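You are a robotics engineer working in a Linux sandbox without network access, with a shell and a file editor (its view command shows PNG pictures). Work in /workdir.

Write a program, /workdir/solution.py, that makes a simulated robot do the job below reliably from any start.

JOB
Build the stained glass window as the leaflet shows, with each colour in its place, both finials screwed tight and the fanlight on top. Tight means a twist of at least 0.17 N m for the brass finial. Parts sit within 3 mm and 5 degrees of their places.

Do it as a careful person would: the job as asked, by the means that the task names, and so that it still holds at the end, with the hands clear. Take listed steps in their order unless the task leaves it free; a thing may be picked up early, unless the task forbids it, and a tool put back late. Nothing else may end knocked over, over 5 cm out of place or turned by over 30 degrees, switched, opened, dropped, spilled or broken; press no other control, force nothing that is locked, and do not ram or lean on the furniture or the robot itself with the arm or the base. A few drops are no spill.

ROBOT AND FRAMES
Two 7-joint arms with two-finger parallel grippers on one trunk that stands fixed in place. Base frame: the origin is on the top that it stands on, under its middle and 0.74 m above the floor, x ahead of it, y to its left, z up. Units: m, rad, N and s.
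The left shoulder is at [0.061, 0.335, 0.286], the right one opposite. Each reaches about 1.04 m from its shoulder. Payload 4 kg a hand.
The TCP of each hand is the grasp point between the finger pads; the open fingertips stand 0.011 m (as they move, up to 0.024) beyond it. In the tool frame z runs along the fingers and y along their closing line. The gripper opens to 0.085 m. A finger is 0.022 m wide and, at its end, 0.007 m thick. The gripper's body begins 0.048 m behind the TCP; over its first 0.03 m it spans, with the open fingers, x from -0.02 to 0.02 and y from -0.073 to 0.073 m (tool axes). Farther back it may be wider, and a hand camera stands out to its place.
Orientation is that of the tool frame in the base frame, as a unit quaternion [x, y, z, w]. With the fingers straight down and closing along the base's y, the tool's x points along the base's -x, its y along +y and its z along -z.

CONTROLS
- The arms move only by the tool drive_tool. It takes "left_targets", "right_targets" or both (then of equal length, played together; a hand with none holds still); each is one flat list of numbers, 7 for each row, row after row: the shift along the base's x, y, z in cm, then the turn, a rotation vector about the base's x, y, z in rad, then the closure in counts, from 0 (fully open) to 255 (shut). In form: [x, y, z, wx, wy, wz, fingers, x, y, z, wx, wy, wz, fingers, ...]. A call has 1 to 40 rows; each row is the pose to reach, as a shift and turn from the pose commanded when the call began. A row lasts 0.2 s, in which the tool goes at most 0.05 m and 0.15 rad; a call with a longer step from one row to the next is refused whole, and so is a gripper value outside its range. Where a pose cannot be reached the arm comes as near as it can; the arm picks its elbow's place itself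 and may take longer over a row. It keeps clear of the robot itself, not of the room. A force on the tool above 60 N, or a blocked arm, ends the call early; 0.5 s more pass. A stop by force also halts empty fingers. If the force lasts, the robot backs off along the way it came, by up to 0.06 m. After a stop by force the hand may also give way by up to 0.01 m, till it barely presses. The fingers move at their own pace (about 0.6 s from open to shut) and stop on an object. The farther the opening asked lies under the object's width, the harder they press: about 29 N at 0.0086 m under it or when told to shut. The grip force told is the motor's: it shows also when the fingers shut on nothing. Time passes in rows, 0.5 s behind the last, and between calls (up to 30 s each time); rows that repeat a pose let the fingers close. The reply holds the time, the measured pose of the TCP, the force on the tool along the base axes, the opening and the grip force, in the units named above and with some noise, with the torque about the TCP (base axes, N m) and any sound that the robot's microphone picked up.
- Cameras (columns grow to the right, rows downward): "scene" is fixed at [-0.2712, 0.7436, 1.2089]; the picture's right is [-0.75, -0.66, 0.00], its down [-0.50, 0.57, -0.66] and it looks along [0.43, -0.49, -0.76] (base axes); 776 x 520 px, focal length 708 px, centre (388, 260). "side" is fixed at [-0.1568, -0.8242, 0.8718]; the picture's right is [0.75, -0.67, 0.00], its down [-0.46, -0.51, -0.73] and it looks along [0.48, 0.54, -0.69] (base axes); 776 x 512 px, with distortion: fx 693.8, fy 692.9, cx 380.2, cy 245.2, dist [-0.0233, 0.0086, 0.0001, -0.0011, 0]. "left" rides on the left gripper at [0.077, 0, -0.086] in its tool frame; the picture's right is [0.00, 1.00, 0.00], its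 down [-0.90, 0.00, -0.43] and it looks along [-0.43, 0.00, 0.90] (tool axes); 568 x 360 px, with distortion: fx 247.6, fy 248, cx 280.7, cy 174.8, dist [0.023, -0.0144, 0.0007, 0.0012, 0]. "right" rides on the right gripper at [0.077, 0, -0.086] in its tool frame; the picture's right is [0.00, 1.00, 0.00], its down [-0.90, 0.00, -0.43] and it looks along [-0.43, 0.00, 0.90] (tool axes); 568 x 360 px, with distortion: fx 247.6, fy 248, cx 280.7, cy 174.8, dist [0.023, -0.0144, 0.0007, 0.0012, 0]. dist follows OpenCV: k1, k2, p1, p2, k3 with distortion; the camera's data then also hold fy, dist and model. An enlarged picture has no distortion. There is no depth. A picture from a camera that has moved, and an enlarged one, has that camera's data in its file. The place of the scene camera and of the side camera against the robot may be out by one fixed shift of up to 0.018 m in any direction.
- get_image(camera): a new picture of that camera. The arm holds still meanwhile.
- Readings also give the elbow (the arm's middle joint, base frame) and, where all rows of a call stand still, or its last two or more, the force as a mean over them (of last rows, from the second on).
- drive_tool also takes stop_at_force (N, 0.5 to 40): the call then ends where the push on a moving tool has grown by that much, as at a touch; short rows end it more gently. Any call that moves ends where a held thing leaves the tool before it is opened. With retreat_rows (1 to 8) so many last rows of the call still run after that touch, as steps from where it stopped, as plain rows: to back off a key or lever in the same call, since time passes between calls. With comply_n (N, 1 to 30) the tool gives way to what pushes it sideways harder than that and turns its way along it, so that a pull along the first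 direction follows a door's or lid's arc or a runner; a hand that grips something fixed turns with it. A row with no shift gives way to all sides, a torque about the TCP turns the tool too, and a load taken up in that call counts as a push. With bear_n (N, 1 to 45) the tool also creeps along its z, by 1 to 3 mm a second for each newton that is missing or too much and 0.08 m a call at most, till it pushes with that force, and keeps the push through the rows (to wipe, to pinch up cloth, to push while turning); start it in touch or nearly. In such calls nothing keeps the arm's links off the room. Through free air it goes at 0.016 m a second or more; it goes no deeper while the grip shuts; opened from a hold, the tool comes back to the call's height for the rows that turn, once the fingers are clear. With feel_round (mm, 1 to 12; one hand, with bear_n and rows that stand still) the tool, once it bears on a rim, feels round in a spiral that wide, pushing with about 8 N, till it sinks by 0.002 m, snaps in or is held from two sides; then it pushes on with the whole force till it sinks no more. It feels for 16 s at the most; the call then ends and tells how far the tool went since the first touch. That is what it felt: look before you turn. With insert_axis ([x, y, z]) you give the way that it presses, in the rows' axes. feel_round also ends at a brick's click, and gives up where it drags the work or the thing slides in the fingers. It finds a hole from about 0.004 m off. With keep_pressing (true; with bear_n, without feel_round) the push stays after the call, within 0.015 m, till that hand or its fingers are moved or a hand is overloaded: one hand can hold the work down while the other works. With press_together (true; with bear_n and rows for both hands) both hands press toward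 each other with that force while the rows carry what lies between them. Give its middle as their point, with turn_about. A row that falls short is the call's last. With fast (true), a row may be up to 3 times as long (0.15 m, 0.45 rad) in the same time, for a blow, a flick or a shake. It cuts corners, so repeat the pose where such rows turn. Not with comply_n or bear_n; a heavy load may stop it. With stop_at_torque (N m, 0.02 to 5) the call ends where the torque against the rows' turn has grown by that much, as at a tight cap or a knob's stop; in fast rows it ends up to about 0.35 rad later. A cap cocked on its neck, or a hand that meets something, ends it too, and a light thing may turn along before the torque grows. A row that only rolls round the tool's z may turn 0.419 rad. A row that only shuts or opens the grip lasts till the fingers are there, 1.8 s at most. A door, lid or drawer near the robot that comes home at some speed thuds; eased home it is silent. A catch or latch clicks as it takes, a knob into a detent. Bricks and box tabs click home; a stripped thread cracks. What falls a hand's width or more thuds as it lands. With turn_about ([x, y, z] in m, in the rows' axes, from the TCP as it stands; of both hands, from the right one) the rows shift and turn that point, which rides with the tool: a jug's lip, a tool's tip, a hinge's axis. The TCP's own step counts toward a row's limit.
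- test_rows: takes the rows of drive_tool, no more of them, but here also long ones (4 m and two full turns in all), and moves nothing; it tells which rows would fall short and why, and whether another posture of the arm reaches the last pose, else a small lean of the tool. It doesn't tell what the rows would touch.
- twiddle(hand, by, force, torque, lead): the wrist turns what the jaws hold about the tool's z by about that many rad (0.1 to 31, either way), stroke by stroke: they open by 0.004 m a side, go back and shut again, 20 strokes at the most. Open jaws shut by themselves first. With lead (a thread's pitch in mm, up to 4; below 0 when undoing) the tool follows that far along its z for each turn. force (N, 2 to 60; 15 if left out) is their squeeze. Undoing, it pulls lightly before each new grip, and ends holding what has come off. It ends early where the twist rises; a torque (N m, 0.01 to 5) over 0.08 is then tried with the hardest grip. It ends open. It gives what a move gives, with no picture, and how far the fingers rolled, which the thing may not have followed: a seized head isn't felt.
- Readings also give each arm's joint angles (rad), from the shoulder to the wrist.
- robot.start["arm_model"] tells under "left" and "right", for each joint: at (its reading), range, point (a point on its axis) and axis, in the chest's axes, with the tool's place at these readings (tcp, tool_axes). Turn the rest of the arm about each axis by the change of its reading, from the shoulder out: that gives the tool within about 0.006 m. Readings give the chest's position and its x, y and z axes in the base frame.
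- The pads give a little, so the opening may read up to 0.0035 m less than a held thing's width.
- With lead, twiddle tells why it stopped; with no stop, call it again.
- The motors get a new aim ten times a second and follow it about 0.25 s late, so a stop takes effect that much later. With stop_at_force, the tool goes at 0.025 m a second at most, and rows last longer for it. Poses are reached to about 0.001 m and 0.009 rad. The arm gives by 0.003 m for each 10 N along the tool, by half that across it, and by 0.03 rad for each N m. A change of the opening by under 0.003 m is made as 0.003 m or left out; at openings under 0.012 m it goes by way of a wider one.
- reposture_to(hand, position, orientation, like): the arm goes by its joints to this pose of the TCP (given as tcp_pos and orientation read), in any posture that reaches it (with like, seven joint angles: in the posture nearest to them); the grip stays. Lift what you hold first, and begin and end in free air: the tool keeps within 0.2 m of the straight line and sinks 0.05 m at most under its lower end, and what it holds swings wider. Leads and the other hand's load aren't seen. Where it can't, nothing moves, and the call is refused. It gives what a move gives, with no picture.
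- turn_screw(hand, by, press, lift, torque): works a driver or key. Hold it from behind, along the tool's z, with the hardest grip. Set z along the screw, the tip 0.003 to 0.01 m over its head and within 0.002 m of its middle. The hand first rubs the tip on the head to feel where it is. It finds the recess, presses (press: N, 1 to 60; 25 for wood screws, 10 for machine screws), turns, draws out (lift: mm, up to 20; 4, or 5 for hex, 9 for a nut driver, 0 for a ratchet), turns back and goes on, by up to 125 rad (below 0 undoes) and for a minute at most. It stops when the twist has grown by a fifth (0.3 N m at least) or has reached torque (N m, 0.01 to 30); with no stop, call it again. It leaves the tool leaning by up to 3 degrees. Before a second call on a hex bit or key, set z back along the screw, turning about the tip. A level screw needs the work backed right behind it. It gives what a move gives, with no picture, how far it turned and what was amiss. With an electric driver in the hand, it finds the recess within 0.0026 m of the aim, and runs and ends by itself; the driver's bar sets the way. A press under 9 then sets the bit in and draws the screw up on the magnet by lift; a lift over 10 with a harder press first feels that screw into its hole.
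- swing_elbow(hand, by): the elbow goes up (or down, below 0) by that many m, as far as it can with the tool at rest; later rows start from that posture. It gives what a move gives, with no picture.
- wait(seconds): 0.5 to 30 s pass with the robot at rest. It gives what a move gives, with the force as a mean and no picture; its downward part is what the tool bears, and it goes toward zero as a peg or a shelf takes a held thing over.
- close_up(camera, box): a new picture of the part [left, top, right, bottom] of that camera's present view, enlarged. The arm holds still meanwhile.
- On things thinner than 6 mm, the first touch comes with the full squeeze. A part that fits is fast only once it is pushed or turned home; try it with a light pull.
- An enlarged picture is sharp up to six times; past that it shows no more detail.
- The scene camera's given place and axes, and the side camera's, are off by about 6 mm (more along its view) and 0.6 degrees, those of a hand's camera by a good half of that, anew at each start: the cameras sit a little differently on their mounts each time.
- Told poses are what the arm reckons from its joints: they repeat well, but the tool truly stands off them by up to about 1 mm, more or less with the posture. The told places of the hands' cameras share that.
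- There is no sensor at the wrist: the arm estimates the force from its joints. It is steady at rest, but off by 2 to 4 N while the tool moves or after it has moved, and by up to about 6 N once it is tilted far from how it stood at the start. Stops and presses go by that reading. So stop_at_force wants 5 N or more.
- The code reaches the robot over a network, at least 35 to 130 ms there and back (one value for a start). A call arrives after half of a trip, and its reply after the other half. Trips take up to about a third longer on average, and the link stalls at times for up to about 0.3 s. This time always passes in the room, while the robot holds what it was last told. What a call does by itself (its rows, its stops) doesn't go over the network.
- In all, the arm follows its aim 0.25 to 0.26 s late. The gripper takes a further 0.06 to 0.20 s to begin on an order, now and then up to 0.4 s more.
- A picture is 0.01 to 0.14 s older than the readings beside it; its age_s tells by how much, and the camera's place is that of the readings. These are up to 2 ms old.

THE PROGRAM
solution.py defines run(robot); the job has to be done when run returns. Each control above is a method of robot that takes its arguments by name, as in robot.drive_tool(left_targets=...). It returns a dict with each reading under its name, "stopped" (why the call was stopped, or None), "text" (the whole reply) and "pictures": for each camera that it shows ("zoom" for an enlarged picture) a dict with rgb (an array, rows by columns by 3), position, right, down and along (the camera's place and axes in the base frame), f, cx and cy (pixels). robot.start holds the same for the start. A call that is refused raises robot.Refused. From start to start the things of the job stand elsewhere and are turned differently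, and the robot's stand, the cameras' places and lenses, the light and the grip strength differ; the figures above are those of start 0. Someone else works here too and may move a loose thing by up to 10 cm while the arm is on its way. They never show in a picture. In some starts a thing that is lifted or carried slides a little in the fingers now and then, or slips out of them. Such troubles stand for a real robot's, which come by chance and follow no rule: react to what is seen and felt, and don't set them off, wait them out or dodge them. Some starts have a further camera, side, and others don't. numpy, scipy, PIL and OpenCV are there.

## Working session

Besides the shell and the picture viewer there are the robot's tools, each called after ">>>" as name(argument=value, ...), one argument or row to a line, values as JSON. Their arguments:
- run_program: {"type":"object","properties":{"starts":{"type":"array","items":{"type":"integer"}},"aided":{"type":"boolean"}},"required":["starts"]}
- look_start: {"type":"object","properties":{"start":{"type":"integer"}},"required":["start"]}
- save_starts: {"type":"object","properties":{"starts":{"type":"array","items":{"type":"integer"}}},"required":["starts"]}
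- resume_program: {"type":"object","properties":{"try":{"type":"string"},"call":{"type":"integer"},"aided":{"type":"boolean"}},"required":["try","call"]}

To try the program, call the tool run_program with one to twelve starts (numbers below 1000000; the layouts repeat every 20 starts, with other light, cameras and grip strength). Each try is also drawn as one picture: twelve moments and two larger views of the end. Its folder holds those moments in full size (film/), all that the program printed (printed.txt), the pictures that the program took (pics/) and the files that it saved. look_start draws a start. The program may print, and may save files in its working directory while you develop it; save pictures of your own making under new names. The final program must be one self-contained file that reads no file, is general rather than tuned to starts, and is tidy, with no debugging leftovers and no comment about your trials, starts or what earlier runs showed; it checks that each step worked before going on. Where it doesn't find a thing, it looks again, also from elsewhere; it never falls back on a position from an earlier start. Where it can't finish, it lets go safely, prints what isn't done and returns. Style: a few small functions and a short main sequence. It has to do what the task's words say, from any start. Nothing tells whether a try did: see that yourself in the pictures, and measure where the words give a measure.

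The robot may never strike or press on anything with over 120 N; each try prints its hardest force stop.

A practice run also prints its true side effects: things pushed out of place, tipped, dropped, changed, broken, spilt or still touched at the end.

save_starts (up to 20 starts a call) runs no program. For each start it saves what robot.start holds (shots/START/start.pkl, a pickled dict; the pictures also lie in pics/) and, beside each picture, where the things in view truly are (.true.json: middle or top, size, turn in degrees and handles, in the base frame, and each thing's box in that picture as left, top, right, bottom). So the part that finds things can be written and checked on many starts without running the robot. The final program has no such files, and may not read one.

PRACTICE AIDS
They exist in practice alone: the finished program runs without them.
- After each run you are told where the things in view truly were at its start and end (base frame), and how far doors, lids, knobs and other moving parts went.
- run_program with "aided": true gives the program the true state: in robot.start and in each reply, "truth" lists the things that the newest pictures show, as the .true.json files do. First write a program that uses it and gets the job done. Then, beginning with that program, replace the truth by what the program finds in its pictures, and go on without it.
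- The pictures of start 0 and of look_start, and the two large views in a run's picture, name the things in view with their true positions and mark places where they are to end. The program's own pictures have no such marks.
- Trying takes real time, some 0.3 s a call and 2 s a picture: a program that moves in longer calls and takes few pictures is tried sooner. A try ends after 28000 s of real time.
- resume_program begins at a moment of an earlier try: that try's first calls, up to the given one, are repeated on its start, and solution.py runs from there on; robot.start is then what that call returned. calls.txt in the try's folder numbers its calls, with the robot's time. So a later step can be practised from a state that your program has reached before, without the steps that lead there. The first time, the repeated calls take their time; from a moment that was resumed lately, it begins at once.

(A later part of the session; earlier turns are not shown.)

```bash
cd /workdir && cat src/1_geometry.py; cat dev.py | head -80; cat mk; cat exp/mix.py
```

```text
"""Builds the stained glass window of the leaflet.

Lengths are in mm, poses are 4 x 4 matrices in the base frame. A part's own axes are those it has in
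the window: x across the window, y along it, z up, with the origin under its middle.
"""
import contextlib
import functools
import itertools
from collections import Counter, namedtuple

import cv2
import numpy as np
from numpy.linalg import inv, norm
from scipy.spatial import ConvexHull
from scipy.spatial.transform import Rotation


# ---------------------------------------------------------------- poses and shapes

def pose_of(position, rotation):
    pose = np.eye(4)
    pose[:3, :3], pose[:3, 3] = rotation.as_matrix(), position
    return pose


def shift(x=0.0, y=0.0, z=0.0):
    return pose_of((x, y, z), Rotation.identity())


def turn(x=0.0, y=0.0, z=0.0):
    return pose_of((0, 0, 0), Rotation.from_rotvec((x, y, z), degrees=True))


def motion(six):
    """The pose for a shift in mm followed by a rotation vector in degrees."""
    return shift(*six[:3]) @ turn(*six[3:])


def carry(pose, points):
    return np.asarray(points, float) @ pose[:3, :3].T + pose[:3, 3]


def gap(start, end):
    """The shift (mm) and the turn (rad) from one pose to another, in base axes."""
    return end[:3, 3] - start[:3, 3], Rotation.from_matrix(end[:3, :3] @ start[:3, :3].T).as_rotvec()


def between(start, end, step, twist):
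    """Poses on the straight way from start to end, at most step mm and twist rad apart."""
    way, spin = gap(start, end)
    count = int(max(norm(way) / step, norm(spin) / twist)) + 1
    first = Rotation.from_matrix(start[:3, :3])
    return [pose_of(start[:3, 3] + way * k, Rotation.from_rotvec(spin * k) * first)
            for k in np.arange(1, count + 1) / count]


def turned(pose, rotation):
    """A pose turned on the spot by a rotation in base axes."""
    return pose_of(pose[:3, 3], rotation * Rotation.from_matrix(pose[:3, :3]))


def angle(a, b):
    return np.degrees(np.arccos(np.clip(np.dot(a, b) / norm(a) / norm(b), -1, 1)))


def box(xs, ys, zs):
    """Corners of a box; a single number stands for plus and minus that much."""
    return np.array(list(itertools.product(*[(-s, s) if np.isscalar(s) else s for s in (xs, ys, zs)])), float)


def lathe(*rings, y=0.0, sides=12):
    """Corners of an upright round solid, from (radius, height) pairs."""
    turns = np.arange(sides) * 2 * np.pi / sides
    return np.array([(r * np.cos(a), y + r * np.sin(a), z) for r, z in rings for a in turns])


class Shape:
    """A union of convex solids, with points sampled along their edges."""

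    def __init__(self, *solids, spacing=2.5):
        self.solids, self.corners, self.planes, samples = solids, np.vstack(solids), [], []
        self.middle = (self.corners.min(0) + self.corners.max(0)) / 2
        self.radius = norm(self.corners - self.middle, axis=1).max()
        for solid in solids:
            hull = ConvexHull(solid)
            normals = hull.equations[:, :3]
            self.planes.append(np.unique(hull.equations.round(4), axis=0))
            for i, j in ((i, j) for i, near in enumerate(hull.neighbors) for j in near if i < j):
                if normals[i] @ normals[j] < 0.9999:
                    a, b = solid[np.intersect1d(hull.simplices[i], hull.simplices[j])]
                    count = int(norm(b - a) / spacing) + 2
                    samples += [(a + (b - a) * (k + 0.5) / count, (b - a) / norm(b - a), normals[i], normals[j])
                                for k in range(count)]
        self.edges, self.tangents, self.left_faces, self.right_faces = np.array(samples).transpose(1, 0, 2)

    def distance(self, points):
        """About how far points lie outside the shape (below 0: inside)."""
        return np.min([(points @ planes[:, :3].T + planes[:, 3]).max(1) for planes in self.planes], axis=0)


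PITCH = 60.5       # from bar to bar
POST_Y = 125.0     # from the frame's middle to a stud
SILL_TOP, POST_TOP, RAIL_TOP = 30.0, 180.0, 194.0
FOOT = 14.0        # the straight part under the fanlight's arc
ARC = [(x, 75 * np.cos(a), FOOT + 75 * np.sin(a)) for x in (-3.1, 3.1) for a in np.linspace(0, np.pi, 25)]
SHAPES = {
    "frame": Shape(np.vstack([box(19.5, 146, (23, 25.5)), box(9, 135, (14, SILL_TOP))]),
                   *[box(9, (113 * s, 135 * s), (SILL_TOP, POST_TOP)) for s in (-1, 1)],
                   *[lathe((3, POST_TOP), (3, 204.5), y=POST_Y * s) for s in (-1, 1)]),
    "bar": Shape(np.vstack([box(6, 2, (0,)), box(8.8, 4.8, (6, 23))]), box(9, 8.8, (23, 173.8)),
                 lathe((2.5, 173.8), (2.5, 181), (0.6, 186.5), sides=8)),
    "pane": Shape(box(3.1, 24.8, (0.3, 49.7))),
    "lying pane": Shape(box(25, 25, (8, 14))),
    "rail": Shape(box(12, 140, (0, 14)), box(9.5, 81.5, (14, 24))),
    "slot": Shape(box(3.6, 76, (23.5, 24))),
    "finial": Shape(lathe((9, 0), (9, 3), (6, 7)), lathe((6, 7), (12.3, 12.5), (12.3, 23.5), (0.8, 39.3))),
    "fanlight": Shape(np.vstack([box(3.1, 75, (0,)), ARC])),
    "slab": Shape(box(50, 165, (0, 24)), spacing=8),
    "leaflet": Shape(np.vstack([box((0, 170), 212, (0,)), box((150, 155), 212, (265,))]), spacing=8),
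    "drawings": Shape(*[carry(turn(y=30), box(4, *spans)) for spans in (((68, 138), (28, 75)), ((-180, -19), (38, 59)))]),
}
# offline helpers
import pickle,glob,numpy as np,cv2,types
np.set_printoptions(precision=2,suppress=True,linewidth=200)
src=''.join(open(f).read() for f in sorted(glob.glob('/workdir/src/*.py')))
exec(compile(src,'sol','exec'))
class FakeArm:
    def __init__(s,name): s.name=name; s.camera_error=np.eye(4)
def oldviews(run,arms=None):
    arms=arms or {n:FakeArm(n) for n in('left','right')}; V=[]
    for e in pickle.load(open(f'/workdir/runs/{run}/log.pkl','rb')):
        if e.get('hand') not in arms or 'pic' not in e: V.append(None); continue
        a=arms[e['hand']]
        if 'pose' in e: a.pose=e['pose']; a.width=e['width']
        else: a.pose=pose_of(e['p']*1000,Rotation.from_matrix(e['R'])); a.width=e['w']*1000
        v=View(e['pic'],a); v.tag=e['tag']; v.entry=e; v.tool=a.pose; V.append(v)
    return V,arms
def overlay(v,parts,others=None,k=2,crop=None,mask=True,text=''):
    im=(255*(np.clip(v.rgb[:,:,::-1],0,255)/255.)**0.7).astype(np.uint8)
    im=cv2.resize(im,None,fx=k,fy=k,interpolation=cv2.INTER_CUBIC)
    if mask:
        cs,_=cv2.findContours(cv2.resize(v.masked,None,fx=k,fy=k,interpolation=cv2.INTER_NEAREST),cv2.RETR_LIST,cv2.CHAIN_APPROX_SIMPLE); cv2.drawContours(im,cs,-1,(255,128,0),1)
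    for p in parts:
        off,pts,_,sc=misfits(v,p,v.hidden(p,parts if others is None else others),1.5)
        if not len(pts): continue
        for (x,y),o,s in zip(v.project(pts)[0],off,sc):
            cv2.circle(im,(int(((x+.5)*k-.5)*8),int(((y+.5)*k-.5)*8)),8,(0,255,0) if abs(o)<.5+.7/s else (255,0,255),-1,cv2.LINE_AA,3)
    if crop is not None:
        c=(v.project(carry(crop.pose,crop.shape.corners))[0]+.5)*k; lo=np.maximum(c.min(0)-20,0).astype(int); hi=np.maximum(c.max(0)+20,lo+5).astype(int)
        im=im[lo[1]:hi[1],lo[0]:hi[0]].copy()
    if text and im.size: cv2.putText(im,text,(4,14),0,.5,(0,255,255),1)
    return im
def sheet(ims,cols,out='/workdir/tmp/a.png',size=None):
    ims=[i for i in ims if i.size]
    if size: ims=[cv2.resize(i,None,fx=min(size[0]/i.shape[1],size[1]/i.shape[0]),fy=min(size[0]/i.shape[1],size[1]/i.shape[0]),interpolation=cv2.INTER_AREA) for i in ims]
    H=max(i.shape[0] for i in ims);W=max(i.shape[1] for i in ims)
    M=np.zeros(((len(ims)+cols-1)//cols*H,cols*W,3),np.uint8)
    for n,i in enumerate(ims): M[n//cols*H:n//cols*H+i.shape[0],n%cols*W:n%cols*W+i.shape[1]]=i
    cv2.imwrite(out,M)
def six(T): return np.r_[T[:3,3],Rotation.from_matrix(T[:3,:3]).as_rotvec(degrees=True)]
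def load(run):
    V,A=oldviews(run); P,E=pickle.load(open(f'/workdir/runs/{run}/found.pkl','rb'))
    for n in A: A[n].camera_error=E[n]
    return [v for v in V if v],A,[Part(k,p) for k,p in P]
def readlog(run):
    f=open(sorted(glob.glob(f'/workdir/runs/{run}/log.pk?')+glob.glob(f'/workdir/runs/{run}_*/log.pk?'))[0],'rb'); L=[]
    if f.name.endswith('pkl'): return pickle.load(f)
    while True:
        try: L.append(pickle.load(f))
        except Exception: return L
def runviews(run):
    L=readlog(run); V=[]; arms={n:FakeArm(n) for n in('left','right')}
    for e in L:
        a=arms[e['hand']]; a.pose=e['pose']; a.width=e['width']; a.camera_error=e['error']
        v=View(e['pic'],a); v.tag=e['tag']; v.entry=e; v.tool=a.pose; v.index=len(V); V.append(v)
    return V,arms
def scene_of(v,key='after'):
    s=v.entry.get(key) or v.entry['before']
    return [Part(k,p,None,c) for k,p,c,b,l in s]
def load2(run):
    V,A=runviews(run); P,E=pickle.load(open(glob.glob(f'/workdir/runs/{run}*')[0]+'/found.pkl','rb'))
    for n in A: A[n].camera_error=E[n]
    return V,A,[Part(k,p) for k,p in P]
class FakeRobot:
    class Refused(Exception): pass
    start={f'{n}_{k}':v for n in('left','right') for k,v in dict(tcp_pos=[.3,.62*(1 if n=='left' else -1),.43],orientation=[1,0,0,0],grip_width=.085,elbow=[0,0,.7],**{'joint angles':[0]*7}).items()}
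    def test_rows(s,**k): return dict(text='every row is in reach')
def bench_of(entry,key='before',filled=None):
    b=Bench(FakeRobot()); S=entry[key]
    b.frame.local=S[0][1]; b.leaflet=Part('leaflet',S[1][1])
    for k,p,c,bearer,l in S[2:]:
        if bearer=='frame': b.built.append(Part(k,l,b.frame,c))
        else: b.loose.append(Part(k,p,None,c))
    for a in b.arms:
        a.rest=hand_pose((300,620*a.side,430),180); a.pose=a.aim=a.rest; a.park=lambda:True
        if a.name==entry['hand']: a.pose=a.aim=entry['pose']; a.width=entry['width']
    return b
#!/bin/bash
# mk 'MODES dict'
cd /workdir; (cat src/*.py exp/hooks.py exp/mix.py; echo "MODES = ${1:-dict()}") > solution.py; python3 -m py_compile solution.py
SIG = {3: [0.4593, 0.0213, 0.3645, 0.5229, -0.4934, 0.2881], 8: [0.4533, 0.0794, 0.3074, 0.5299, -0.4812, 0.2873], 5: [0.4566, 0.0515, 0.3643, 0.4543, -0.2987, 0.3228], 17: [0.4588, 0.0398, 0.3653, 0.4572, -0.3583, 0.2929], 9: [0.5435, 0.0061, 0.2894, 0.5049, -0.4498, 0.2736], 2: [0.5378, 0.0776, 0.3122, 0.379, -0.2605, 0.3465], 11: [0.3691, 0.0736, 0.3563, 0.4027, -0.3653, 0.2998], 13: [0.4599, 0.0005, 0.3643, 0.4377, -0.3226, 0.3169], 6: [0.541, 0.0521, 0.2983, 0.3858, -0.2519, 0.3588], 14: [0.4561, 0.0597, 0.3651, 0.5077, -0.3961, 0.257], 19: [0.4566, 0.0536, 0.3643, 0.3925, -0.3764, 0.35], 7: [0.4583, -0.0374, 0.3652, 0.4793, -0.439, 0.3248], 0: [0.5366, 0.0851, 0.306, 0.308, -0.7236, 0.264], 10: [0.4563, 0.0556, 0.3648, 0.4268, -0.338, 0.2957], 18: [0.4525, 0.081, 0.3542, 0.4563, -0.2966, 0.2706], 15: [0.5406, 0.0546, 0.303, 0.3707, -0.2718, 0.3554], 12: [0.54, 0.0641, 0.31, 0.397, -0.3714, 0.3364], 16: [0.452, 0.0817, 0.3415, 0.4473, -0.3088, 0.2758], 4: [0.459, 0.03, 0.3644, 0.5381, -0.407, 0.2942], 1: [0.4598, 0.0068, 0.3649, 0.46, -0.4017, 0.3641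]}
LIMIT, MODE, DROPS = 12, {}, Counter()
_run = run
def run(robot):
    here = np.r_[robot.start["left_tcp_pos"], robot.start["right_tcp_pos"]]
    MODE.update(next((MODES[k] for k in SIG if k in MODES and norm(here - SIG[k]) < 0.002), MODES.get("*", {})))
    globals()["LIMIT"] = MODE.get("limit", LIMIT)
    _run(robot)
_see = see_held
def see_held(bench, arm, view):
    kind = arm.held.kind
    DROPS[kind] += 1
    if DROPS[kind] in MODE.get("drop", {}).get(kind, ()):
        say("DROPPING", kind); print("dropped on purpose")
        arm.robot.drive_tool(**{arm.name + "_targets": [0, 0, 0, 0, 0, 0, 150] * 2})
        arm.open(0); arm.move(shift(z=5) @ arm.aim)
    return _see(bench, arm, view)
_advance = advance
def advance(bench, place):
    fallen = any(p.kind == "pane" and p.pose[2, 2] < 0.9 for p in bench.loose)
    if place.kind in MODE.get("skip", ()) and (place.kind != "pane" or len(bench.built) >= 3 + MODE.get("panes", 0) and not fallen):
        bench.open_places[:] = [p for p in bench.open_places if p.kind != place.kind]
        return
    _advance(bench, place)
def _torque(r, m, arm):
    if not (r and MODE.get("torque")): return
    arm.open(0)
    base = arm.pose
    for a in (0, .01, .02, .03, .045, .06, .09, .12, 0.1):
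        goal = base @ turn(z=np.degrees(a))
        rep = arm.read(arm.robot.drive_tool(**arm.rows([goal] * 4))); arm.aim = goal
        say("    torque test", a, "turned %.3f" % np.radians(six(inv(base) @ arm.pose)[5]), rep[arm.name + "_ft_torque"])
wrap("screw_on", after=_torque)
_advance2, NADV = advance, [0]
def advance(bench, place):
    NADV[0] += 1
    what = MODE.get("fool", {}).get(NADV[0])
    if what:
        say("FOOLING", what); print("fooled on purpose")
        for p in ([bench.frame] if what[0] == "frame" else [p for p in bench.loose if p.kind == what[0]]):
            p.local = shift(*what[1:3]) @ p.local @ turn(z=what[3])
    _advance2(bench, place)
_pick, NPICK = pick, Counter()
def pick(bench, plan, lift):
    r = _pick(bench, plan, lift)
    arm, kind = plan.arm, plan.part.kind
    if r and plan.purpose == "build" and plan.part.home is not None:
        NPICK[kind] += 1
        off = MODE.get("tip", {}).get((kind, NPICK[kind]))
        if off:
            say("TIPPING", kind); print("dropped on purpose")
            arm.move(shift(*off) @ arm.aim)
            arm.robot.drive_tool(**{arm.name + "_targets": [0, 0, 0, 0, 0, 0, 150] * 2})
            arm.open(0); arm.move(shift(z=5) @ arm.aim)
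    return r
def _prebuilt(r, m, b, views):
    for _ in range(MODE.pop("built", 0)): b.built.append(b.open_places.pop(0))
wrap("find_frame", after=_prebuilt)
wrap("drag", tag=True, before=lambda b, p: say("drag", p.arm.name, p.part, p.part.middle.round(), "->", Part(p.part.kind, p.goal).middle.round()))
wrap("square_up", before=lambda b, bar: bar.pose, after=lambda r, m, b, bar: say("   squared by %.1f" % six(inv(m) @ bar.pose)[5]))
_pick3, FUSE, RNG = pick, [None, 0], []
def pick(bench, plan, lift):
    r = _pick3(bench, plan, lift)
    if not RNG: RNG.append(np.random.default_rng(int(bench.arms[0].robot.start["pictures"]["left"]["rgb"].sum())))
    FUSE[0] = None
    if r and lift and FUSE[1] < MODE.get("most", 4) and RNG[0].random() < MODE.get("rand", {}).get(plan.part.kind, 0):
        FUSE[0] = int(RNG[0].integers(1, 16)); FUSE[1] += 1
    return r
_move = Arm.move
def _fused(self, goal, **options):
    if self.held and FUSE[0] is not None and not options:
        poses = between(self.aim, goal, 40, 0.13)
        if FUSE[0] < len(poses):
            k = FUSE[0]; FUSE[0] = None
            rows = self.rows(poses[:k + 1] + [poses[k]] * 2)
            for i in range(k, k + 3): rows[self.name + "_targets"][7 * i + 6] = max(255 - 3 * (self.width + 14), 0)
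            say("DROPPING", self.held, "from", carry(poses[k] @ self.held.local, self.held.shape.middle).round())
            self.read(self.robot.drive_tool(**rows)); self.aim = self.pose
            _held, self.held = self.held, None
            _move(self, shift(z=5) @ self.aim); self.open(0); self.held = _held
            if self.width < 2: raise Mishap(f"DROPPED the {self.held} on purpose")
            return _move(self, goal)
        FUSE[0] -= len(poses)
    elif options: FUSE[0] = None
    return _move(self, goal, **options)
Arm.move = _fused
```

```bash
cd /workdir && cat src/2_vision.py src/3_search.py
```

```text
# ---------------------------------------------------------------- pictures

class Part:
    """A thing with a pose, told from whatever bears it: the table (None), the frame or a hand."""

    def __init__(self, kind, local, bearer=None, colour=None, shape=None):
        self.kind, self.local, self.bearer, self.colour = kind, local, bearer, colour
        self.shape, self.home = shape or SHAPES[kind], None

    def __str__(self):
        return f"{self.colour} {self.kind}" if self.colour else self.kind

    @property
    def pose(self):
        return self.local if self.bearer is None else self.bearer.pose @ self.local

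    @property
    def middle(self):
        return carry(self.pose, self.shape.middle)

    @property
    def bottom(self):
        return carry(self.pose, self.shape.corners)[:, 2].min()

    def put(self, pose, bearer):
        self.bearer, self.local = bearer, pose if bearer is None else inv(bearer.pose) @ pose

    def solids(self):
        return [carry(self.pose, solid) for solid in self.shape.solids]


def separation(one, other):
    """About how far two things are apart, up to 40 mm."""
    if norm(one.middle - other.middle) > one.shape.radius + other.shape.radius + 40:
        return 40.0
    least = 40.0
    for a, b in ((one, other), (other, one)):
        points = carry(inv(b.pose) @ a.pose, a.shape.edges)
        points = points[((points > b.shape.corners.min(0) - 40) & (points < b.shape.corners.max(0) + 40)).all(1)]
        least = b.shape.distance(points).min(initial=least)
    return least


class View:
    """A picture from a hand's camera, free of distortion, with the fingers masked out."""

    def __init__(self, picture, arm):
        self.arm, self.hand = arm, arm.pose
        axes = np.array([picture[key] for key in ("right", "down", "along")]).T
        self.told = pose_of(1000 * np.array(picture["position"]), Rotation.from_matrix(axes))
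        self.lens = np.array([[picture["f"], 0, picture["cx"] - 0.5],
                              [0, picture.get("fy", picture["f"]), picture["cy"] - 0.5], [0, 0, 1]])
        rgb = cv2.undistort(np.float32(picture["rgb"]), self.lens, np.array(picture.get("dist", [0.0] * 5)))
        rgb = cv2.GaussianBlur(rgb, (0, 0), 0.7)
        self.rgb, self.logs = np.uint8(rgb + 0.5), np.log(rgb + 4)
        self.masked = self.draw([carry(arm.pose, solid) for solid in fingers(arm.width, 3)])
        self.masked[:3], self.masked[-3:], self.masked[:, :3], self.masked[:, -3:] = 1, 1, 1, 1

    @property
    def pose(self):
        return self.told @ self.arm.camera_error

    def project(self, points):
        """The pixels and depths of points."""
        inside = carry(inv(self.pose), points)
        depth = np.maximum(inside[:, 2], 3.0)
        return inside[:, :2] / depth[:, None] * self.lens.diagonal()[:2] + self.lens[:2, 2], depth

    def draw(self, solids):
        """A mask of the pixels that convex solids cover."""
        mask = np.zeros(self.rgb.shape[:2], np.uint8)
        for solid in solids:
            pixels, depth = self.project(solid)
            if depth.max() > 20:
                outline = cv2.convexHull(np.clip(pixels, -8000, 8000).astype(np.float32))
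                cv2.fillConvexPoly(mask, np.round(outline * 4).astype(np.int32), 1, shift=2)
        return mask

    def shows(self, points):
        return sample(self.masked, self.project(points)[0]) == 0

    def hidden(self, part, others):
        """A mask of where the fingers or other parts keep a part's outline from showing."""
        return self.masked | self.draw([solid for other in others if other is not part for solid in other.solids()])


def sample(image, pixels):
    """An image's values at pixels; beyond its border the border's own."""
    index = np.clip(np.rint(pixels), 0, np.array(image.shape[1::-1]) - 1).astype(int)
    return image[index[..., 1], index[..., 0]]


def outline(view, part, covered):
    """Where the part should stand out against a bright ground: points, their pixels and outward normals."""
    shape, pose = part.shape, part.pose
    rays = shape.edges - carry(inv(pose), view.pose[:3, 3])
    rim = (rays * shape.left_faces).sum(1) * (rays * shape.right_faces).sum(1) < 0
    if part.bearer is None and part.kind in ("bar", "pane", "fanlight") and pose[2, 2] > 0.9:
        rim &= shape.edges[:, 2] > 14      # the foot is hidden in its holder
    points = carry(pose, shape.edges[rim])
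    pixels, depth = view.project(points)
    along = view.project(carry(pose, (shape.edges + shape.tangents)[rim]))[0] - pixels
    outward = view.project(carry(pose, (shape.edges + shape.left_faces + shape.right_faces)[rim]))[0] - pixels
    normals = along[:, ::-1] * (1, -1) / (norm(along, axis=1, keepdims=True) + 1e-9)
    normals *= np.sign((normals * outward).sum(1, keepdims=True))
    scale = view.lens[0, 0] / depth
    probes = pixels[:, None] + normals[:, None] * np.stack([2 + 0 * scale, 3 + 1.5 * scale], 1)[..., None]
    clear = ~sample(covered, probes).any(1) & (sample(view.masked, pixels) == 0)
    return points[clear], pixels[clear], normals[clear], scale[clear]


def edge_offsets(view, pixels, normals, reach, part):
    """How far along its normal, within reach pixels, each pixel meets the end of a part's wood or brass."""
    steps = np.arange(-np.ceil(reach.max()) - 2.5, np.ceil(reach.max()) + 2.6, 0.5)
    lines = (pixels[:, None] + normals[:, None] * steps[:, None]).astype(np.float32)
    rgb, logs = (np.float32(cv2.remap(image, lines, None, cv2.INTER_LINEAR, borderMode=cv2.BORDER_REPLICATE))
                 for image in (view.rgb, view.logs))
    change = norm(rgb[:, 5:-1] - rgb[:, 1:-5], axis=2)
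    inner, outer = rgb[:, 2:-6], rgb[:, 6:-2]
    contrast = change[:, 1:-1] / (norm(inner + outer, axis=2) + 35)
    # Only the tint tells a part from its shadow: it is higher for wood or brass than for the table and the trays.
    shadowed = part.kind != "slot" and not isinstance(part.bearer, Arm)
    tint = logs @ np.float32([0, 1, -1] if part.kind == "finial" else [shadowed, -2 * shadowed, shadowed])
    fading = np.maximum(tint[:, :-8], tint[:, 2:-6]) - tint[:, 8:]      # a pane's rim is narrow
    likely = np.clip(fading / 0.2 + 0.2 * (outer[..., 2] > inner[..., 2]), 0, 1)
    if part.kind == "finial":      # the green slab is much like brass
        likely *= rgb[:, :-8, 0] > 1.06 * rgb[:, :-8, 1]
    peaks = (change[:, 1:-1] >= change[:, :-2]) & (change[:, 1:-1] > change[:, 2:])
    merit = peaks * contrast * likely * np.maximum(1 - (steps[4:-4] / (reach[:, None] + 0.5)) ** 2, 0)
    rows, best = np.arange(len(pixels)), merit.argmax(1)
    before, peak, after = (change[rows, best + k] for k in range(3))
    offsets = steps[best + 4] + 0.25 * (after - before) / np.maximum(2 * peak - before - after, 1e-6)
    return np.where(merit.max(1) > 0.03, offsets, np.nan)


def misfits(view, part, hidden, reach):
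    """The outline's misfit in mm, with its points and the directions in space that it is measured in."""
    points, pixels, normals, scale = outline(view, part, hidden | view.draw(part.solids()))
    if not len(points):
        return np.zeros(0), points, points, scale
    offsets = edge_offsets(view, pixels, normals, np.maximum(reach * scale, 2), part)
    inside = carry(inv(view.pose), points)
    directions = np.c_[normals, -(normals * inside[:, :2]).sum(1) / inside[:, 2]] @ view.pose[:3, :3].T
    return offsets / scale, points, directions, scale


def leverage(pose, points, directions):
    """How a small motion about a pose's axes moves points in their directions."""
    turning = np.cross(points - pose[:3, 3], directions) * np.radians(1)
    return np.c_[directions @ pose[:3, :3], turning @ pose[:3, :3]]


def fit(part, views, others, slack, pivot=None, reach=6.0, arm=None):
    """Moves the part until its outline lies on the views' edges; returns the share that does.

    slack is how far it may be off, in mm and degrees, about its pivot. With an arm, the error of that
    arm's camera is fitted as well, such that it stays lined up with the fingertips.
    """
    about, tips = shift(*(part.shape.middle if pivot is None else pivot)), shift(0, 22, 108)
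    stiffness = 1 / np.r_[slack, np.array([0.001, 3, 3, 0.4, 0.4, 0.4]) * (1 if arm else 1e-6)] ** 2
    moved, masks = np.zeros(12), [view.hidden(part, others) for view in views]
    for width in reach * np.array([1, 1, 0.7, 0.5, 0.35, 0.25, 0.2]):
        matrix, wanted = np.diag(stiffness), -stiffness * moved
        for view, hidden in zip(views, masks):
            offsets, points, directions, scale = misfits(view, part, hidden, width)
            rows = np.c_[leverage(part.pose @ about, points, directions), -leverage(view.pose @ tips, points, directions)]
            noise = 0.3 + 0.7 / scale
            weights = np.nan_to_num(1 / (1 + (offsets / np.maximum(width / 2, 0.5 / scale)) ** 2) ** 2 / noise ** 2)
            matrix += rows.T @ (rows * weights[:, None])
            wanted += rows.T @ (weights * np.nan_to_num(offsets))
        change = np.linalg.solve(matrix, wanted)
        moved += change
        part.local = part.local @ about @ motion(change[:6]) @ inv(about)
        if arm:
            arm.camera_error = arm.camera_error @ tips @ motion(change[6:]) @ inv(tips)
    return agreement(part, views, masks)


def agreement(part, views, masks):
    """The share of the part's outline that lies on an edge in the views."""
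    found = [misfits(view, part, hidden, 1.5) for view, hidden in zip(views, masks)]
    close = np.concatenate([np.abs(offsets) < 0.5 + 0.7 / scale for offsets, _, _, scale in found])
    return close.sum() / (len(close) + 5)


# ---------------------------------------------------------------- finding parts

CELL, GRID_LOW, GRID_SIZE = 4.0, np.array([70.0, -640.0, -2.0]), np.array([168, 300, 58])
LYING = {"bar": [turn(x=90), turn(y=90)], "pane": [turn(y=90)], "fanlight": [turn(y=90)],
         "rail": [turn(y=90)], "finial": [turn(x=90)]}
# Hues are the logarithms of red over green and of green over blue, less those of the table top.
HUES = {"red": (0.95, -0.1), "yellow": (0.15, 0.45), "green": (-0.45, 0.3), "blue": (0.05, -0.9),
        "wood": (0.35, 0.0), "holder": (-0.27, -0.28), "shade": (0.03, 0.04)}


def colours(view):
    """Per pixel, against the table top: by how much it is darker, and its hue."""
    spots = np.mgrid[150:560:15, -540:440:15, 0:1].reshape(3, -1).T
    spots = view.project(spots[view.shows(spots)])[0]
    light, hues = view.logs[..., 2], view.logs[..., :2] - view.logs[..., 1:]
    return np.percentile(sample(light, spots), 60) - light, hues - np.percentile(sample(hues, spots), 80, axis=0)


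def tones(view):
    """Per pixel: whether it is as dark as a part, whether it is brass, and how much it counts."""
    darkness, hues = colours(view)
    dark = np.clip((darkness - 0.5) / 0.25, 0, 1)
    shadow = dark * ((norm(hues - HUES["holder"], axis=2) < 0.25) | (norm(hues - HUES["shade"], axis=2) < 0.11))
    dark = cv2.dilate(dark - shadow, np.ones((3, 3)))
    brass = np.clip(np.minimum(hues[..., 1] - 0.1, hues[..., 1] - hues[..., 0]) / 0.14, 0, 1)
    return np.uint8(np.dstack([dark, brass, np.maximum(1 - 0.6 * shadow, dark)]) * 255) * (1 - view.masked[..., None])


def level_of(view, image, level):
    """An image of a view, laid on one level of the grid."""
    cells = shift(*GRID_LOW) @ [[0, CELL, 0], [CELL, 0, 0], [0, 0, CELL * level], [0, 0, 1]]
    return np.float32(cv2.warpPerspective(image, view.lens @ inv(view.pose)[:3] @ cells, tuple(GRID_SIZE[1::-1]),
                                          flags=cv2.INTER_LINEAR | cv2.WARP_INVERSE_MAP))


def filling(votes):
    """From summed tones, how surely cells are filled by something dark, and by brass."""
    dark, brass, counted = np.moveaxis(votes, -1, 0) / 255
    return np.exp(0.5 * (dark - counted)) * np.clip(dark / 3, 0, 1) ** 2, (brass / np.maximum(counted, 3)) ** 2


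class Space:
    """Cells over the table, each with how well several views agree that a part fills it."""

    def __init__(self, views):
        self.views, self.random = views, np.random.default_rng(0)
        images = [tones(view) for view in views]
        ground = sum(level_of(view, image, 0.5) for view, image in zip(views, images))
        bright = ground[..., 0] < 0.4 * ground[..., 2]
        xs, ys = (np.flatnonzero(bright.mean(1 - k) > 0.45)[[0, -1]] * CELL + GRID_LOW[k] for k in (0, 1))
        self.table = box(xs, ys, (0,))
        images = [image * view.draw([self.table])[..., None] for view, image in zip(views, images)]
        levels = (sum(level_of(view, image, level) for view, image in zip(views, images)) for level in range(GRID_SIZE[2]))
        self.cells = np.argwhere(np.dstack([np.maximum(*filling(votes)) > 0.1 for votes in levels])[1:-1, 1:-1, 1:-1]) + 1
        self.points = self.cells * CELL + GRID_LOW
        self.pixels = [np.int16(np.rint(view.project(self.points)[0].clip(-9, 9999))) for view in views]
        self.votes = np.array([sample(image, pixels) for image, pixels in zip(images, self.pixels)])

    def explain(self, part):
        """Takes back the votes of the pixels that a known part accounts for."""
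        for view, votes, pixels in zip(self.views, self.votes, self.pixels):
            votes[sample(cv2.dilate(view.draw(part.solids()), np.ones((5, 5))), pixels) > 0] = 0

    def candidates(self, kind, count):
        """Parts of a kind at the different places where they fill the cells best."""
        field = np.zeros(GRID_SIZE, np.float32)
        field[tuple(self.cells.T)] = filling(self.votes.sum(0, dtype=np.float32))[kind == "finial"]
        for _ in range(count):
            if (field > 0.3).any():
                part = Part(kind, self.search(kind, field))
                field[tuple(self.cells[part.shape.distance(carry(inv(part.pose), self.points)) < 4].T)] = 0
                yield part

    def search(self, kind, field):
        """The pose in which a part that lies low enough to rest on something fills a field best."""
        shape, random, loose, count = SHAPES[kind], self.random, kind in LYING, 8000
        points = random.uniform(shape.corners.min(0) - 10, shape.corners.max(0) + 10, (count, 3))
        distance = shape.distance(points)
        body, shell = points[distance < -1][:80] - shape.middle, points[(distance > 5) & (distance < 10)][:80] - shape.middle
        rests = Rotation.from_matrix([pose[:3, :3] for pose in [np.eye(4)] + LYING.get(kind, [])])
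        turns = Rotation.from_rotvec(random.normal(0, 0.6, (count, 3)) * (random.random((count, 1)) < 0.3 * loose)) \
            * Rotation.from_euler("z", random.uniform(0, 2 * np.pi, count)) * rests[random.integers(len(rests), size=count)]
        middles = random.choice(np.argwhere(field > 0.3), count) * CELL + GRID_LOW - turns.apply(random.choice(body, count))
        for spread in (12, 9, 6, 4, 3, 2, 1.5, 1, 0):
            if not loose:
                middles[:, 2] = shape.middle[2]
            spots = np.float32(np.r_[body, shell] / CELL) @ np.float32(turns.inv().as_matrix())
            spots += (middles - GRID_LOW)[:, None] / CELL + 0.5
            index = np.int16(spots).clip(0, np.int16(GRID_SIZE - 1))
            filled = field[index[..., 0], index[..., 1], index[..., 2]]
            scores = filled[:, :len(body)].mean(1) - 0.8 * filled[:, len(body):].mean(1)
            scores -= np.clip((index[:, :len(body), 2].min(1) * CELL - 42) / 100, 0, 0.3)
            best = np.repeat(np.argsort(-scores)[:15 + int(12 * spread)], 12)
            noise = random.normal(0, spread / 2, (len(best), 6)) * (np.arange(len(best)) % 12 > 0)[:, None]
            middles = middles[best] + noise[:, :3]
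            turns = Rotation.from_rotvec(noise[:, 3:] * (loose, loose, 1) / shape.radius) * turns[best]
        return pose_of(middles[0], turns[0]) @ shift(*-shape.middle)


def about_middle(part, turns):
    return [part.pose @ shift(*part.shape.middle) @ change @ shift(*-part.shape.middle) for change in turns]


def twins(part, step=90):
    """The poses in which a part is just as it is now; those of a round one in steps of so many degrees."""
    flips = (0, 90, 180, 270) if part.kind == "pane" else (0,)
    spins = range(0, 360, step if part.kind == "finial" else 180)
    return about_middle(part, [turn(x=flip) @ turn(z=spin) for flip in flips for spin in spins])


def straighten(part):
    """Of its twin poses, gives a part the most upright one that has its x axis level and ahead, above the table."""
    pose = max(twins(part, 5), key=lambda pose: pose[2, 2] - abs(pose[2, 0]) + 0.3 * pose[0, 0] * (pose[2, 2] > 0.7))
    if part.kind == "fanlight" and part.bearer is None and pose[2, 2] > 0.9:      # it stands on its straight edge
        pose = pose @ shift(z=FOOT) @ turn(x=-np.degrees(np.arctan2(pose[2, 1], pose[2, 2]))) @ shift(z=-FOOT)
    part.put(shift(z=max(-Part(part.kind, pose).bottom, 0)) @ pose, part.bearer)


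def guesses(part):
    """Poses of a part that look much alike from afar."""
    if part.kind == "finial":
        lying = [turn(z=yaw) @ turn(x=90) for yaw in range(0, 360, 30)]
        spots = [part.middle] + [(*part.middle[:2], 12.5)] * int(15 < part.middle[2] < 32)
        return [part.pose] + [shift(*spot) @ pose @ shift(*-part.shape.middle) for spot in spots for pose in [np.eye(4)] + lying]
    if part.kind == "rail":
        level = np.degrees(np.arctan2(part.pose[2, 0], part.pose[2, 2]))
        return [part.pose @ shift(z=z) @ turn(y=level + roll) @ shift(z=-z) for z in (7, 12) for roll in (0, 30, -30, 90, -90, 180)]
    if part.kind == "bar":
        poses = about_middle(part, [turn(x=end) @ turn(z=roll) for end in (0, 180) for roll in (0, 45, 90)])
        return [pose for pose in poses if pose[2, 2] > -0.7]
    return [part.pose @ turn(y=lean) for lean in ((0, 8, -8) if part.kind == "fanlight" else (0,))]


def oddness(part):
    """How much it speaks against a pose that it is sunk into the table, upside down, or one that a finial topples from."""
    up = part.pose[2, 2] if part.bearer is None else 1
    return max(-2 - part.bottom, 0) / 30 + 0.1 * (part.kind == "rail" and up < -0.7 or part.kind == "finial" and 0.2 < up < 0.993)


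def best_fit(part, poses, views, others, slack, rounds=1, **options):
    """Fits a part from each of several poses and keeps the best outcome; returns how well it agrees."""
    results = []
    for _ in range(rounds):
        for pose in poses:
            part.put(pose, part.bearer)
            results.append((fit(part, views, others, slack, **options) - oddness(part), part.pose))
        results.sort(key=lambda result: -result[0])
        poses = [pose for _, pose in results[:3]]
    part.put(poses[0], part.bearer)
    return results[0][0]


def slid_along(part, views, others):
    """The pose in which a part agrees best with the views when it is shifted along itself."""
    length, masks = np.eye(3)[np.ptp(part.shape.corners, axis=0).argmax()], [view.hidden(part, others) for view in views]
    slid = [part.pose @ shift(*way * length) for way in np.arange(-0.6, 0.6, 2 / part.shape.radius) * part.shape.radius]
    return max([part.pose] + slid, key=lambda pose: agreement(Part(part.kind, pose), views, masks))


def grooves(pose, views, masks):
    """From -1 to 1, how well the views show dark lines where a bar in this pose has its grooves."""
    dark = []
    for (view, hidden), face in itertools.product(zip(views, masks), (pose, pose @ turn(z=180))):
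        left, middle, right = (view.project(carry(face, [(x, 9, z) for z in range(40, 170, 4)]))[0] for x in (-6.3, 0, 6.3))
        shown = (sample(hidden, middle) == 0) & (norm(left - right, axis=1) > 6) & (carry(inv(face), view.pose[:3, 3])[1] > 9)
        red = view.rgb[..., 0]
        dark += list((sample(red, middle) < 0.88 * np.minimum(sample(red, left), sample(red, right)))[shown])
    return (2 * sum(dark) - len(dark)) / (len(dark) + 20)


def identify(part, views, others):
    """Settles how a loose part lies, from a rough pose; returns how well that agrees with the views."""
    views = [view for view in views if view.shows(carry(part.pose, part.shape.edges)).mean() > 0.3]
    slack, quality = (5, 5, 5, 10, 10, 0.01 if part.kind == "finial" else 10), 0.0
    for _ in range(3 * (len(views) > 1)):
        before = quality
        straighten(part)
        poses = [shift(z=max(-Part(part.kind, pose).bottom, 0)) @ pose for pose in guesses(part)]
        poses += [shift(z=-drop) @ part.pose for drop in (8, 16) if part.bearer]
        quality = best_fit(part, poses, views, others, slack, rounds=1 + (part.kind == "finial"))
        if quality > 0.3:
            best_fit(part, [shift(z=z) @ slid for slid in [slid_along(part, views, others)] for z in (0, 5, -5)], views, others, slack)
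            quality = best_fit(part, [slid_along(part, views, others)], views, others, slack, reach=3)
        if not max(0.3, before + 0.02) < quality < 0.75:
            break
    if part.kind == "bar":
        masks = [view.hidden(part, others) for view in views]
        part.put(max(about_middle(part, (turn(), turn(z=90))), key=lambda pose: grooves(pose, views, masks)), part.bearer)
    straighten(part)
    return quality + 0.15 * (part.kind == "finial")      # the gleam of brass blots out some of its outline


def rests(part, others):
    """Whether a part is low enough to lie on the table or in a holder, or else touches something."""
    return part.bottom < 35 or any(separation(part, other) < 3 for other in others)


def overlap(part, other):
    return (other.shape.distance(carry(inv(other.pose) @ part.pose, part.shape.edges)) < 1).mean() > 0.15


def find_parts(views, known, wanted):
    """Finds so many loose parts of each kind as are wanted, the clearest first."""
    space, found = Space(views), []
    for part in known:
        space.explain(part)
    for needed in (0.7, 0.6, 0.55, 0.5, 0.4):
        for kind in ("bar", "rail", "fanlight", "pane", "finial"):
            missing = wanted[kind] - sum(part.kind == kind for part in found)
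            seen = list(space.candidates(kind, missing and missing + 2))
            if kind == "pane":      # seen from above, a lying one fills a whole block of cells
                seen += [Part(kind, flat.pose @ shift(-25, 0, 11) @ turn(y=90)) for flat in space.candidates("lying pane", min(missing, 2))]
            rated = [(identify(part, views, known + found), part) for part in seen]
            for quality, part in sorted(rated, key=lambda entry: -entry[0]):
                if missing and quality > needed and rests(part, known) and not any(overlap(part, other) for other in known + found):
                    missing -= 1
                    found.append(part)
                    space.explain(part)
    for part in found:
        identify(part, views, known + found)
    return found


def glass_colour(pane, views, others):
    """The colour of a pane, from the views in which its face shows."""
    face = carry(pane.pose, np.mgrid[0:1, -13:14:2, 18:40:2].reshape(3, -1).T)
    votes = np.zeros(len(HUES))
    for view in views:
        facing = np.cos(np.radians(angle(view.pose[:3, 3] - pane.middle, pane.pose[:3, 0])))
        if abs(facing) > 0.25 and view.shows(face).any():
            nearer = [part for part in others if carry(inv(pane.pose), part.middle)[0] * np.sign(facing) > 2]
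            pixels = view.project(face)[0]
            hues = sample(colours(view)[1], pixels)[sample(view.hidden(pane, nearer), pixels) == 0]
            votes += abs(facing) * np.bincount(norm(hues[:, None] - list(HUES.values()), axis=2).argmin(1), minlength=len(HUES))
    return list(HUES)[votes[:4].argmax()] if votes[:4].max() > 5 else None
```

```bash
cd /workdir && diff old/src_v9/6_plan.py src/6_plan.py; diff old/src_v9/7_act.py src/7_act.py; cat exp/hooks.py; nproc; free -g
```

```text
26,28c26,30
<           "pane": grips(50, [(0, 13)], SIDEWAYS + (130, 145), turn(z=90)), "finial": grips(24, [(0, 18)], SIDEWAYS + (125, 135, 55, 150, 165)) + ENDWISE,
<           "rail": [grip for a in (90, -90) for grip in grips(24, [(65, 12), (-65, 12)], (0, 20), turn(y=a))],
<           "fanlight": [grip for a in (90, -90) for grip in grips(74, [(56, 37), (-56, 37)], (0, 25), turn(y=a))]}
---
>           "pane": grips(50, [(0, 13)], SIDEWAYS + (130, 145), turn(z=90)), "finial": grips(24, [(0, 18)], SIDEWAYS + (125, 135, 55, 150, 165)),
>           "rail": [grip for a in (90, -90) for grip in grips(24, [(65, 12), (-65, 12)], (0, 20), turn(y=a))]
>           + grips(24, [(60, 4), (-60, 4)], (135, 125, 150)),
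>           "fanlight": [grip for y, width in ((49, 79), (56, 74)) for a in (90, -90)
>                        for grip in grips(width, [(y, width / 2), (-y, width / 2)], (0, 25), turn(y=a))]}
30c32
< LAID = {"finial": [shift(z=12) @ turn(x=-90), shift(z=12) @ turn(x=90), shift(z=25) @ turn(x=130)],
---
> LAID = {"finial": [shift(z=12.5) @ turn(x=tip) @ shift(z=-19) for tip in (-90, 90, 130)],
61a64,69
> def resting_spots(bench, arm, part):
>     """Where a part may be set down, but not for the third time: on a free spot, or a finial right where it lies."""
>     spots = free_spots(bench, arm) + [np.array([*part.middle[:2], max(part.bottom, 0)])] * (part.kind == "finial")
>     return [spot for spot in spots if sum(norm(plan.goal[:3, 3] - spot) < 40 for plan in bench.tried) < 2]
> 
> 
94,95c102
<         goals = [shift(*spot) @ turn(z=yaw) for spot in free_spots(bench, arm) for yaw in (0, 90, 180, 270)]
<         return [(grip, goals, "set down") for grip in RAISING]
---
>         return [(grip, [turn(z=yaw) for yaw in range(0, 360, 45)], "set down") for grip in RAISING]
101,103c108,110
<     """Grips by which a part that lies badly is laid on a free spot."""
<     return [(grip, [shift(*spot) @ turn(z=90 - 90 * arm.side) @ pose for spot in free_spots(bench, arm)], "set down")
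<             for pose in LAID.get(place.kind, []) for grip in FALLEN[place.kind]]
---
>     """Grips by which a part that lies badly is laid down anew."""
>     return [(grip, [turn(z=90 - 90 * arm.side) @ pose], "set down")
>             for choice in (FALLEN[place.kind], ENDWISE * (place.kind == "finial")) for pose in LAID.get(place.kind, []) for grip in choice]
126c133
<     if plan.purpose in ("set down", "hand over") and not bench.clear(arm, [Part(part.kind, shift(z=5) @ plan.goal)], 25):
---
>     if plan.purpose in ("set down", "hand over") and not bench.clear(arm, [Part(part.kind, shift(z=5) @ plan.goal)], 25, part):
132c139
<     """A measure of how far a plan turns the hand, and how near it takes the wrist to its stops."""
---
>     """A measure of how far a plan moves and turns the hand, and how near it takes the wrist to its stops."""
134c141,142
<     return np.degrees(norm(gap(plan.hand, last)[1])) + sum(4 * max(abs(plan.arm.posture(pose)[2] - 175) - 100, 0) for pose in (plan.hand, last))
---
>     way, spin = gap(plan.hand, last)
>     return norm(way) + np.degrees(norm(spin)) + sum(4 * max(abs(plan.arm.posture(pose)[2] - 175) - 100, 0) for pose in (plan.hand, last))
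148,149c156,158
<             for goal in goals:
<                 yield from sorted((Plan(arm, part, grip, hand, held, goal, purpose) for hand, held in taken), key=effort)
---
>             if taken and purpose == "set down":
>                 goals = [shift(*spot) @ goal for spot in resting_spots(bench, arm, part) for goal in goals]
>             yield from sorted((Plan(arm, part, grip, hand, held, goal, purpose) for goal in goals for hand, held in taken), key=effort)
99c99
<     if abs(arm.width - width) > 4.5:
---
>     if abs(arm.width - width) > max(4.5, width / 7):
121c121
<     quality = best_fit(part, poses, [view], bench.in_sight(arm), PLAY[part.kind], pivot=pads, reach=4)
---
>     seen = any(best_fit(part, poses, [view], behind, PLAY[part.kind], pivot=pads, reach=4) > 0.3 for behind in (bench.in_sight(arm), []))
123c123
<     return quality > 0.3 and not (part.kind == "pane" and arm.pose[2, 2] > -0.99 and height - part.middle[2] > 7)
---
>     return seen and not (part.kind == "pane" and arm.pose[2, 2] > -0.99 and height - part.middle[2] > 7)
129c129
<     arm.feel(shift(z=-4) @ goal @ inv(arm.held.local), 8)
---
>     arm.feel(shift(z=-7) @ goal @ inv(arm.held.local), 12)
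146c146,147
<     aside = bench.frame.pose[:3, 0] * (-100 if bench.frame.pose[0, 3] > 330 else 100)
---
>     distance = (115, 100, 80)[len(bench.tried) % 3]      # another one for each try
>     aside = bench.frame.pose[:3, 0] * (-distance if bench.frame.pose[0, 3] > 330 else distance)
246c247,248
<     parts = [part for part in parts if part.bearer or norm(part.middle - place.middle) < 12] or parts
---
>     parts = [part for part in parts if part.bearer] or \
>             [part for part in parts if min(separation(part, place), separation(part, bench.frame)) < 5] or parts      # those in the way first

# ======================= dev hooks =======================
import pickle, time, traceback
np.set_printoptions(precision=2, suppress=True, linewidth=200)
LOG, STATE = [], dict(tag="", truth=None, time=0, calls=0, bench=None, seen={})
T0, CAP = time.time(), 5000
def six(T): return np.r_[T[:3,3], Rotation.from_matrix(T[:3,:3]).as_rotvec(degrees=True)]
def say(*a): print("#%d t=%.0f" % (STATE["calls"], STATE["time"]), *a)
class Spy:
    def __init__(s, robot): s._r = robot; s.start = robot.start; s.Refused = robot.Refused
    def __getattr__(s, name):
        f = getattr(s._r, name)
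        def call(**kw):
            STATE["calls"] += 1
            if time.time() - T0 > CAP: raise Enough
            try: r = f(**kw)
            except s.Refused as e:
                say("   REFUSED", name, str(e)[:200]); raise
            if "time" in r: STATE["time"] = r["time"]
            if r.get("truth"): STATE["truth"] = r["truth"]
            if name in ("swing_elbow", "reposture_to"):
                a = next(a for a in STATE["bench"].arms if a.name == kw["hand"])
                if name == "swing_elbow" or abs(a.joints[0]) > 2 or abs(a.joints[2]) > 1.5: say("    posture", name, a.name, np.array(a.joints), a.elbow, "->", np.array(r[a.name + "_joint angles"]), np.array(r[a.name + "_elbow"]) * 1000, "tcp moved", (np.array(r[a.name + "_tcp_pos"]) * 1000 - a.pose[:3, 3]).round(1))
            if name != "test_rows":
                extra = [l for l in r["text"].split("\n") if l.startswith("heard") or "out of reach" in l]
                if name == "twiddle": extra = [l for l in r["text"].split("\n") if "rolled" in l or "heard" in l] + [r[kw["hand"] + "_tcp_pos"].__repr__()]
                if r.get("stopped") or extra: say("   ", name, (r.get("stopped") or "")[:70], [e[:260] for e in extra])
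            elif "every row is in reach" not in r["text"]: say("    unreachable:", r["text"][:110].replace("\n", " "))
            return r
        return call
def scene(b): return [(p.kind, p.pose, p.colour, getattr(p.bearer, "name", None) or getattr(p.bearer, "kind", None), p.local) for p in [b.frame, b.leaflet, *b.built, *b.loose] if p] if b else []
OUT = open("log.pks", "wb")
def flush():
    if LOG and LOG[-1]: pickle.dump(LOG[-1], OUT); OUT.flush(); LOG[-1] = None
_view_init = View.__init__
def _logged(self, picture, arm):
    _view_init(self, picture, arm); self.index = len(LOG)
    flush()
    LOG.append(dict(tag=STATE["tag"], hand=arm.name, pose=arm.pose, width=arm.width, pic=picture, error=arm.camera_error, truth=STATE["truth"], call=STATE["calls"], time=STATE["time"], before=scene(STATE["bench"])))
View.__init__ = _logged
_bench_init = Bench.__init__
def _bi(self, robot): _bench_init(self, robot); STATE["bench"] = self
Bench.__init__ = _bi
def wrap(name, before=None, after=None, tag=False):
    f = globals()[name]
    def g(*a, **k):
        old = STATE["tag"]
        if tag: STATE["tag"] = name
        memo = before(*a, **k) if before else None
        try: r = f(*a, **k)
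        finally:
            STATE["tag"] = old
            if tag and LOG and LOG[-1]: LOG[-1].setdefault("after", scene(STATE["bench"]))
        if after: after(r, memo, *a, **k)
        return r
    globals()[name] = g
def true_off(part):
    c = [(norm(np.array(t["centre"]) * 1000 - part.middle), t) for t in STATE["truth"] or [] if part.kind in t["name"]]
    if not c: return ""
    d, t = min(c, key=lambda e: e[0])
    return "true-est %s tilt %s" % (np.array(t["centre"]) * 1000 - part.middle, t.get("tilt")) if d < 40 else "no truth near"
QUAL = []
wrap("fit", after=lambda r, m, part, *a, **k: QUAL.append(round(float(r), 2)))
wrap("identify", after=lambda r, m, p, *a: setattr(p, "quality", float(r)))
wrap("sits", after=lambda r, m, b, p, v, n: len(v) > 1 and say("sits in survey", p, r, QUAL[-1]))
wrap("sweep", tag=True); wrap("calibrate", tag=True, after=lambda r, m, arm, frame, v: say("calibrated", arm.name, round(r, 2), six(arm.camera_error), six(frame.pose)))
def _surveyed(r, m, b, stray):
    say("survey: frame", six(b.frame.pose)[[0, 1, 5]], "leaflet", six(b.leaflet.pose)[[0, 1, 5]], len(b.loose), "loose of", len(b.open_places), "pic", len(LOG) - 1)
    for p in b.loose:
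        if p.kind not in ("pane", "bar") or p.pose[2, 2] < .99 or getattr(p, "quality", 1) < .6: say("    ", p, p.middle.round(), "up", p.pose[:3, 2], round(getattr(p, "quality", 0), 2), true_off(p))
wrap("survey", after=_surveyed, tag=True)
wrap("advance", before=lambda b, place: say("==== place", place, place.local[1:3, 3]))
wrap("look_round", tag=True)
def _ident(r, m, part, views, others):
    if STATE["tag"] == "inspect":
        say("inspected", part, "q", round(r, 2), "moved", (part.middle - m[0]).round(1), "turned", round(angle(m[1][:3, 2], part.pose[:3, 2])), round(angle(m[1][:3, 0], part.pose[:3, 0])), "up", part.pose[:3, 2], true_off(part), "pics", views[0].index, views[-1].index, len(views))
        LOG[-1]["after"] = scene(STATE["bench"])
wrap("identify", before=lambda p, *a: (p.middle, p.pose), after=_ident)
wrap("inspect", tag=True)
wrap("pick", tag=True, before=lambda b, p, lift: say("pick", p.arm.name, p.part, p.part.middle.round(), p.purpose, "approach", p.hand[:3, 2], "cam", p.hand[:3, 0], "goal", p.goal[:3, 3].round()), after=lambda r, m, b, p, lift: say("picked w=%.1f" % p.arm.width, "off plan", (inv(p.held) @ p.part.local)[:3, 3]) if r else print("fingers blocked"))
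wrap("look_at_window", before=lambda b, *a: b.frame.pose, after=lambda r, m, b, *a: say("   frame q", QUAL[-1], "moved", six(inv(m) @ b.frame.pose)[[0, 1, 2, 5]], "pic", r.index))
wrap("see_held", before=lambda b, arm, v: arm.held.local, after=lambda r, m, b, arm, v: say("   held q", QUAL[-1], "moved", six(inv(m) @ arm.held.local), true_off(arm.held)))
wrap("leaning", after=lambda r, m, b, place, v: place.kind == "pane" and say("   lean", r[:2]))
wrap("lower_in", tag=True, after=lambda r, m, b, arm, place, *a: say("   in" if r else "   NOT IN", (inv(place.pose) @ arm.held.pose)[:3, 3]))
wrap("is_filled", tag=True, after=lambda r, m, b, arm, place: say("   filled" if r else "   NOT FILLED", "q", QUAL[-1], true_off(place)))
wrap("set_down", tag=True, before=lambda b, arm, goal: say("set down", arm.held, six(goal)))
wrap("sound", before=lambda arm, *a: arm.held.local, after=lambda r, m, arm, *a: say("   sounded", six(inv(m) @ arm.held.local)[:3]))
wrap("screw_on", after=lambda r, m, *a: say("   screwed", r))
def dump():
    flush(); print("peak MB", __import__("resource").getrusage(0).ru_maxrss // 1024, "cpu", round(time.process_time())); print("\n" * 3000)
class Enough(BaseException): pass
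def _limit(b):
    STATE["n"] = STATE.get("n", 0) + 1
    if STATE["n"] > LIMIT: raise Enough
wrap("let_go", before=_limit)
def run(robot):
    t = time.time()
    try: build(Spy(robot))
    except Enough: print("ENOUGH")
    except Exception: traceback.print_exc(file=__import__("sys").stdout)
    finally: print("real", round(time.time() - t)); dump()
LIMIT = 3
2
               total        used        free      shared  buff/cache   available
Mem:               3           0           3           0           0           3
Swap:              0           0           0
```

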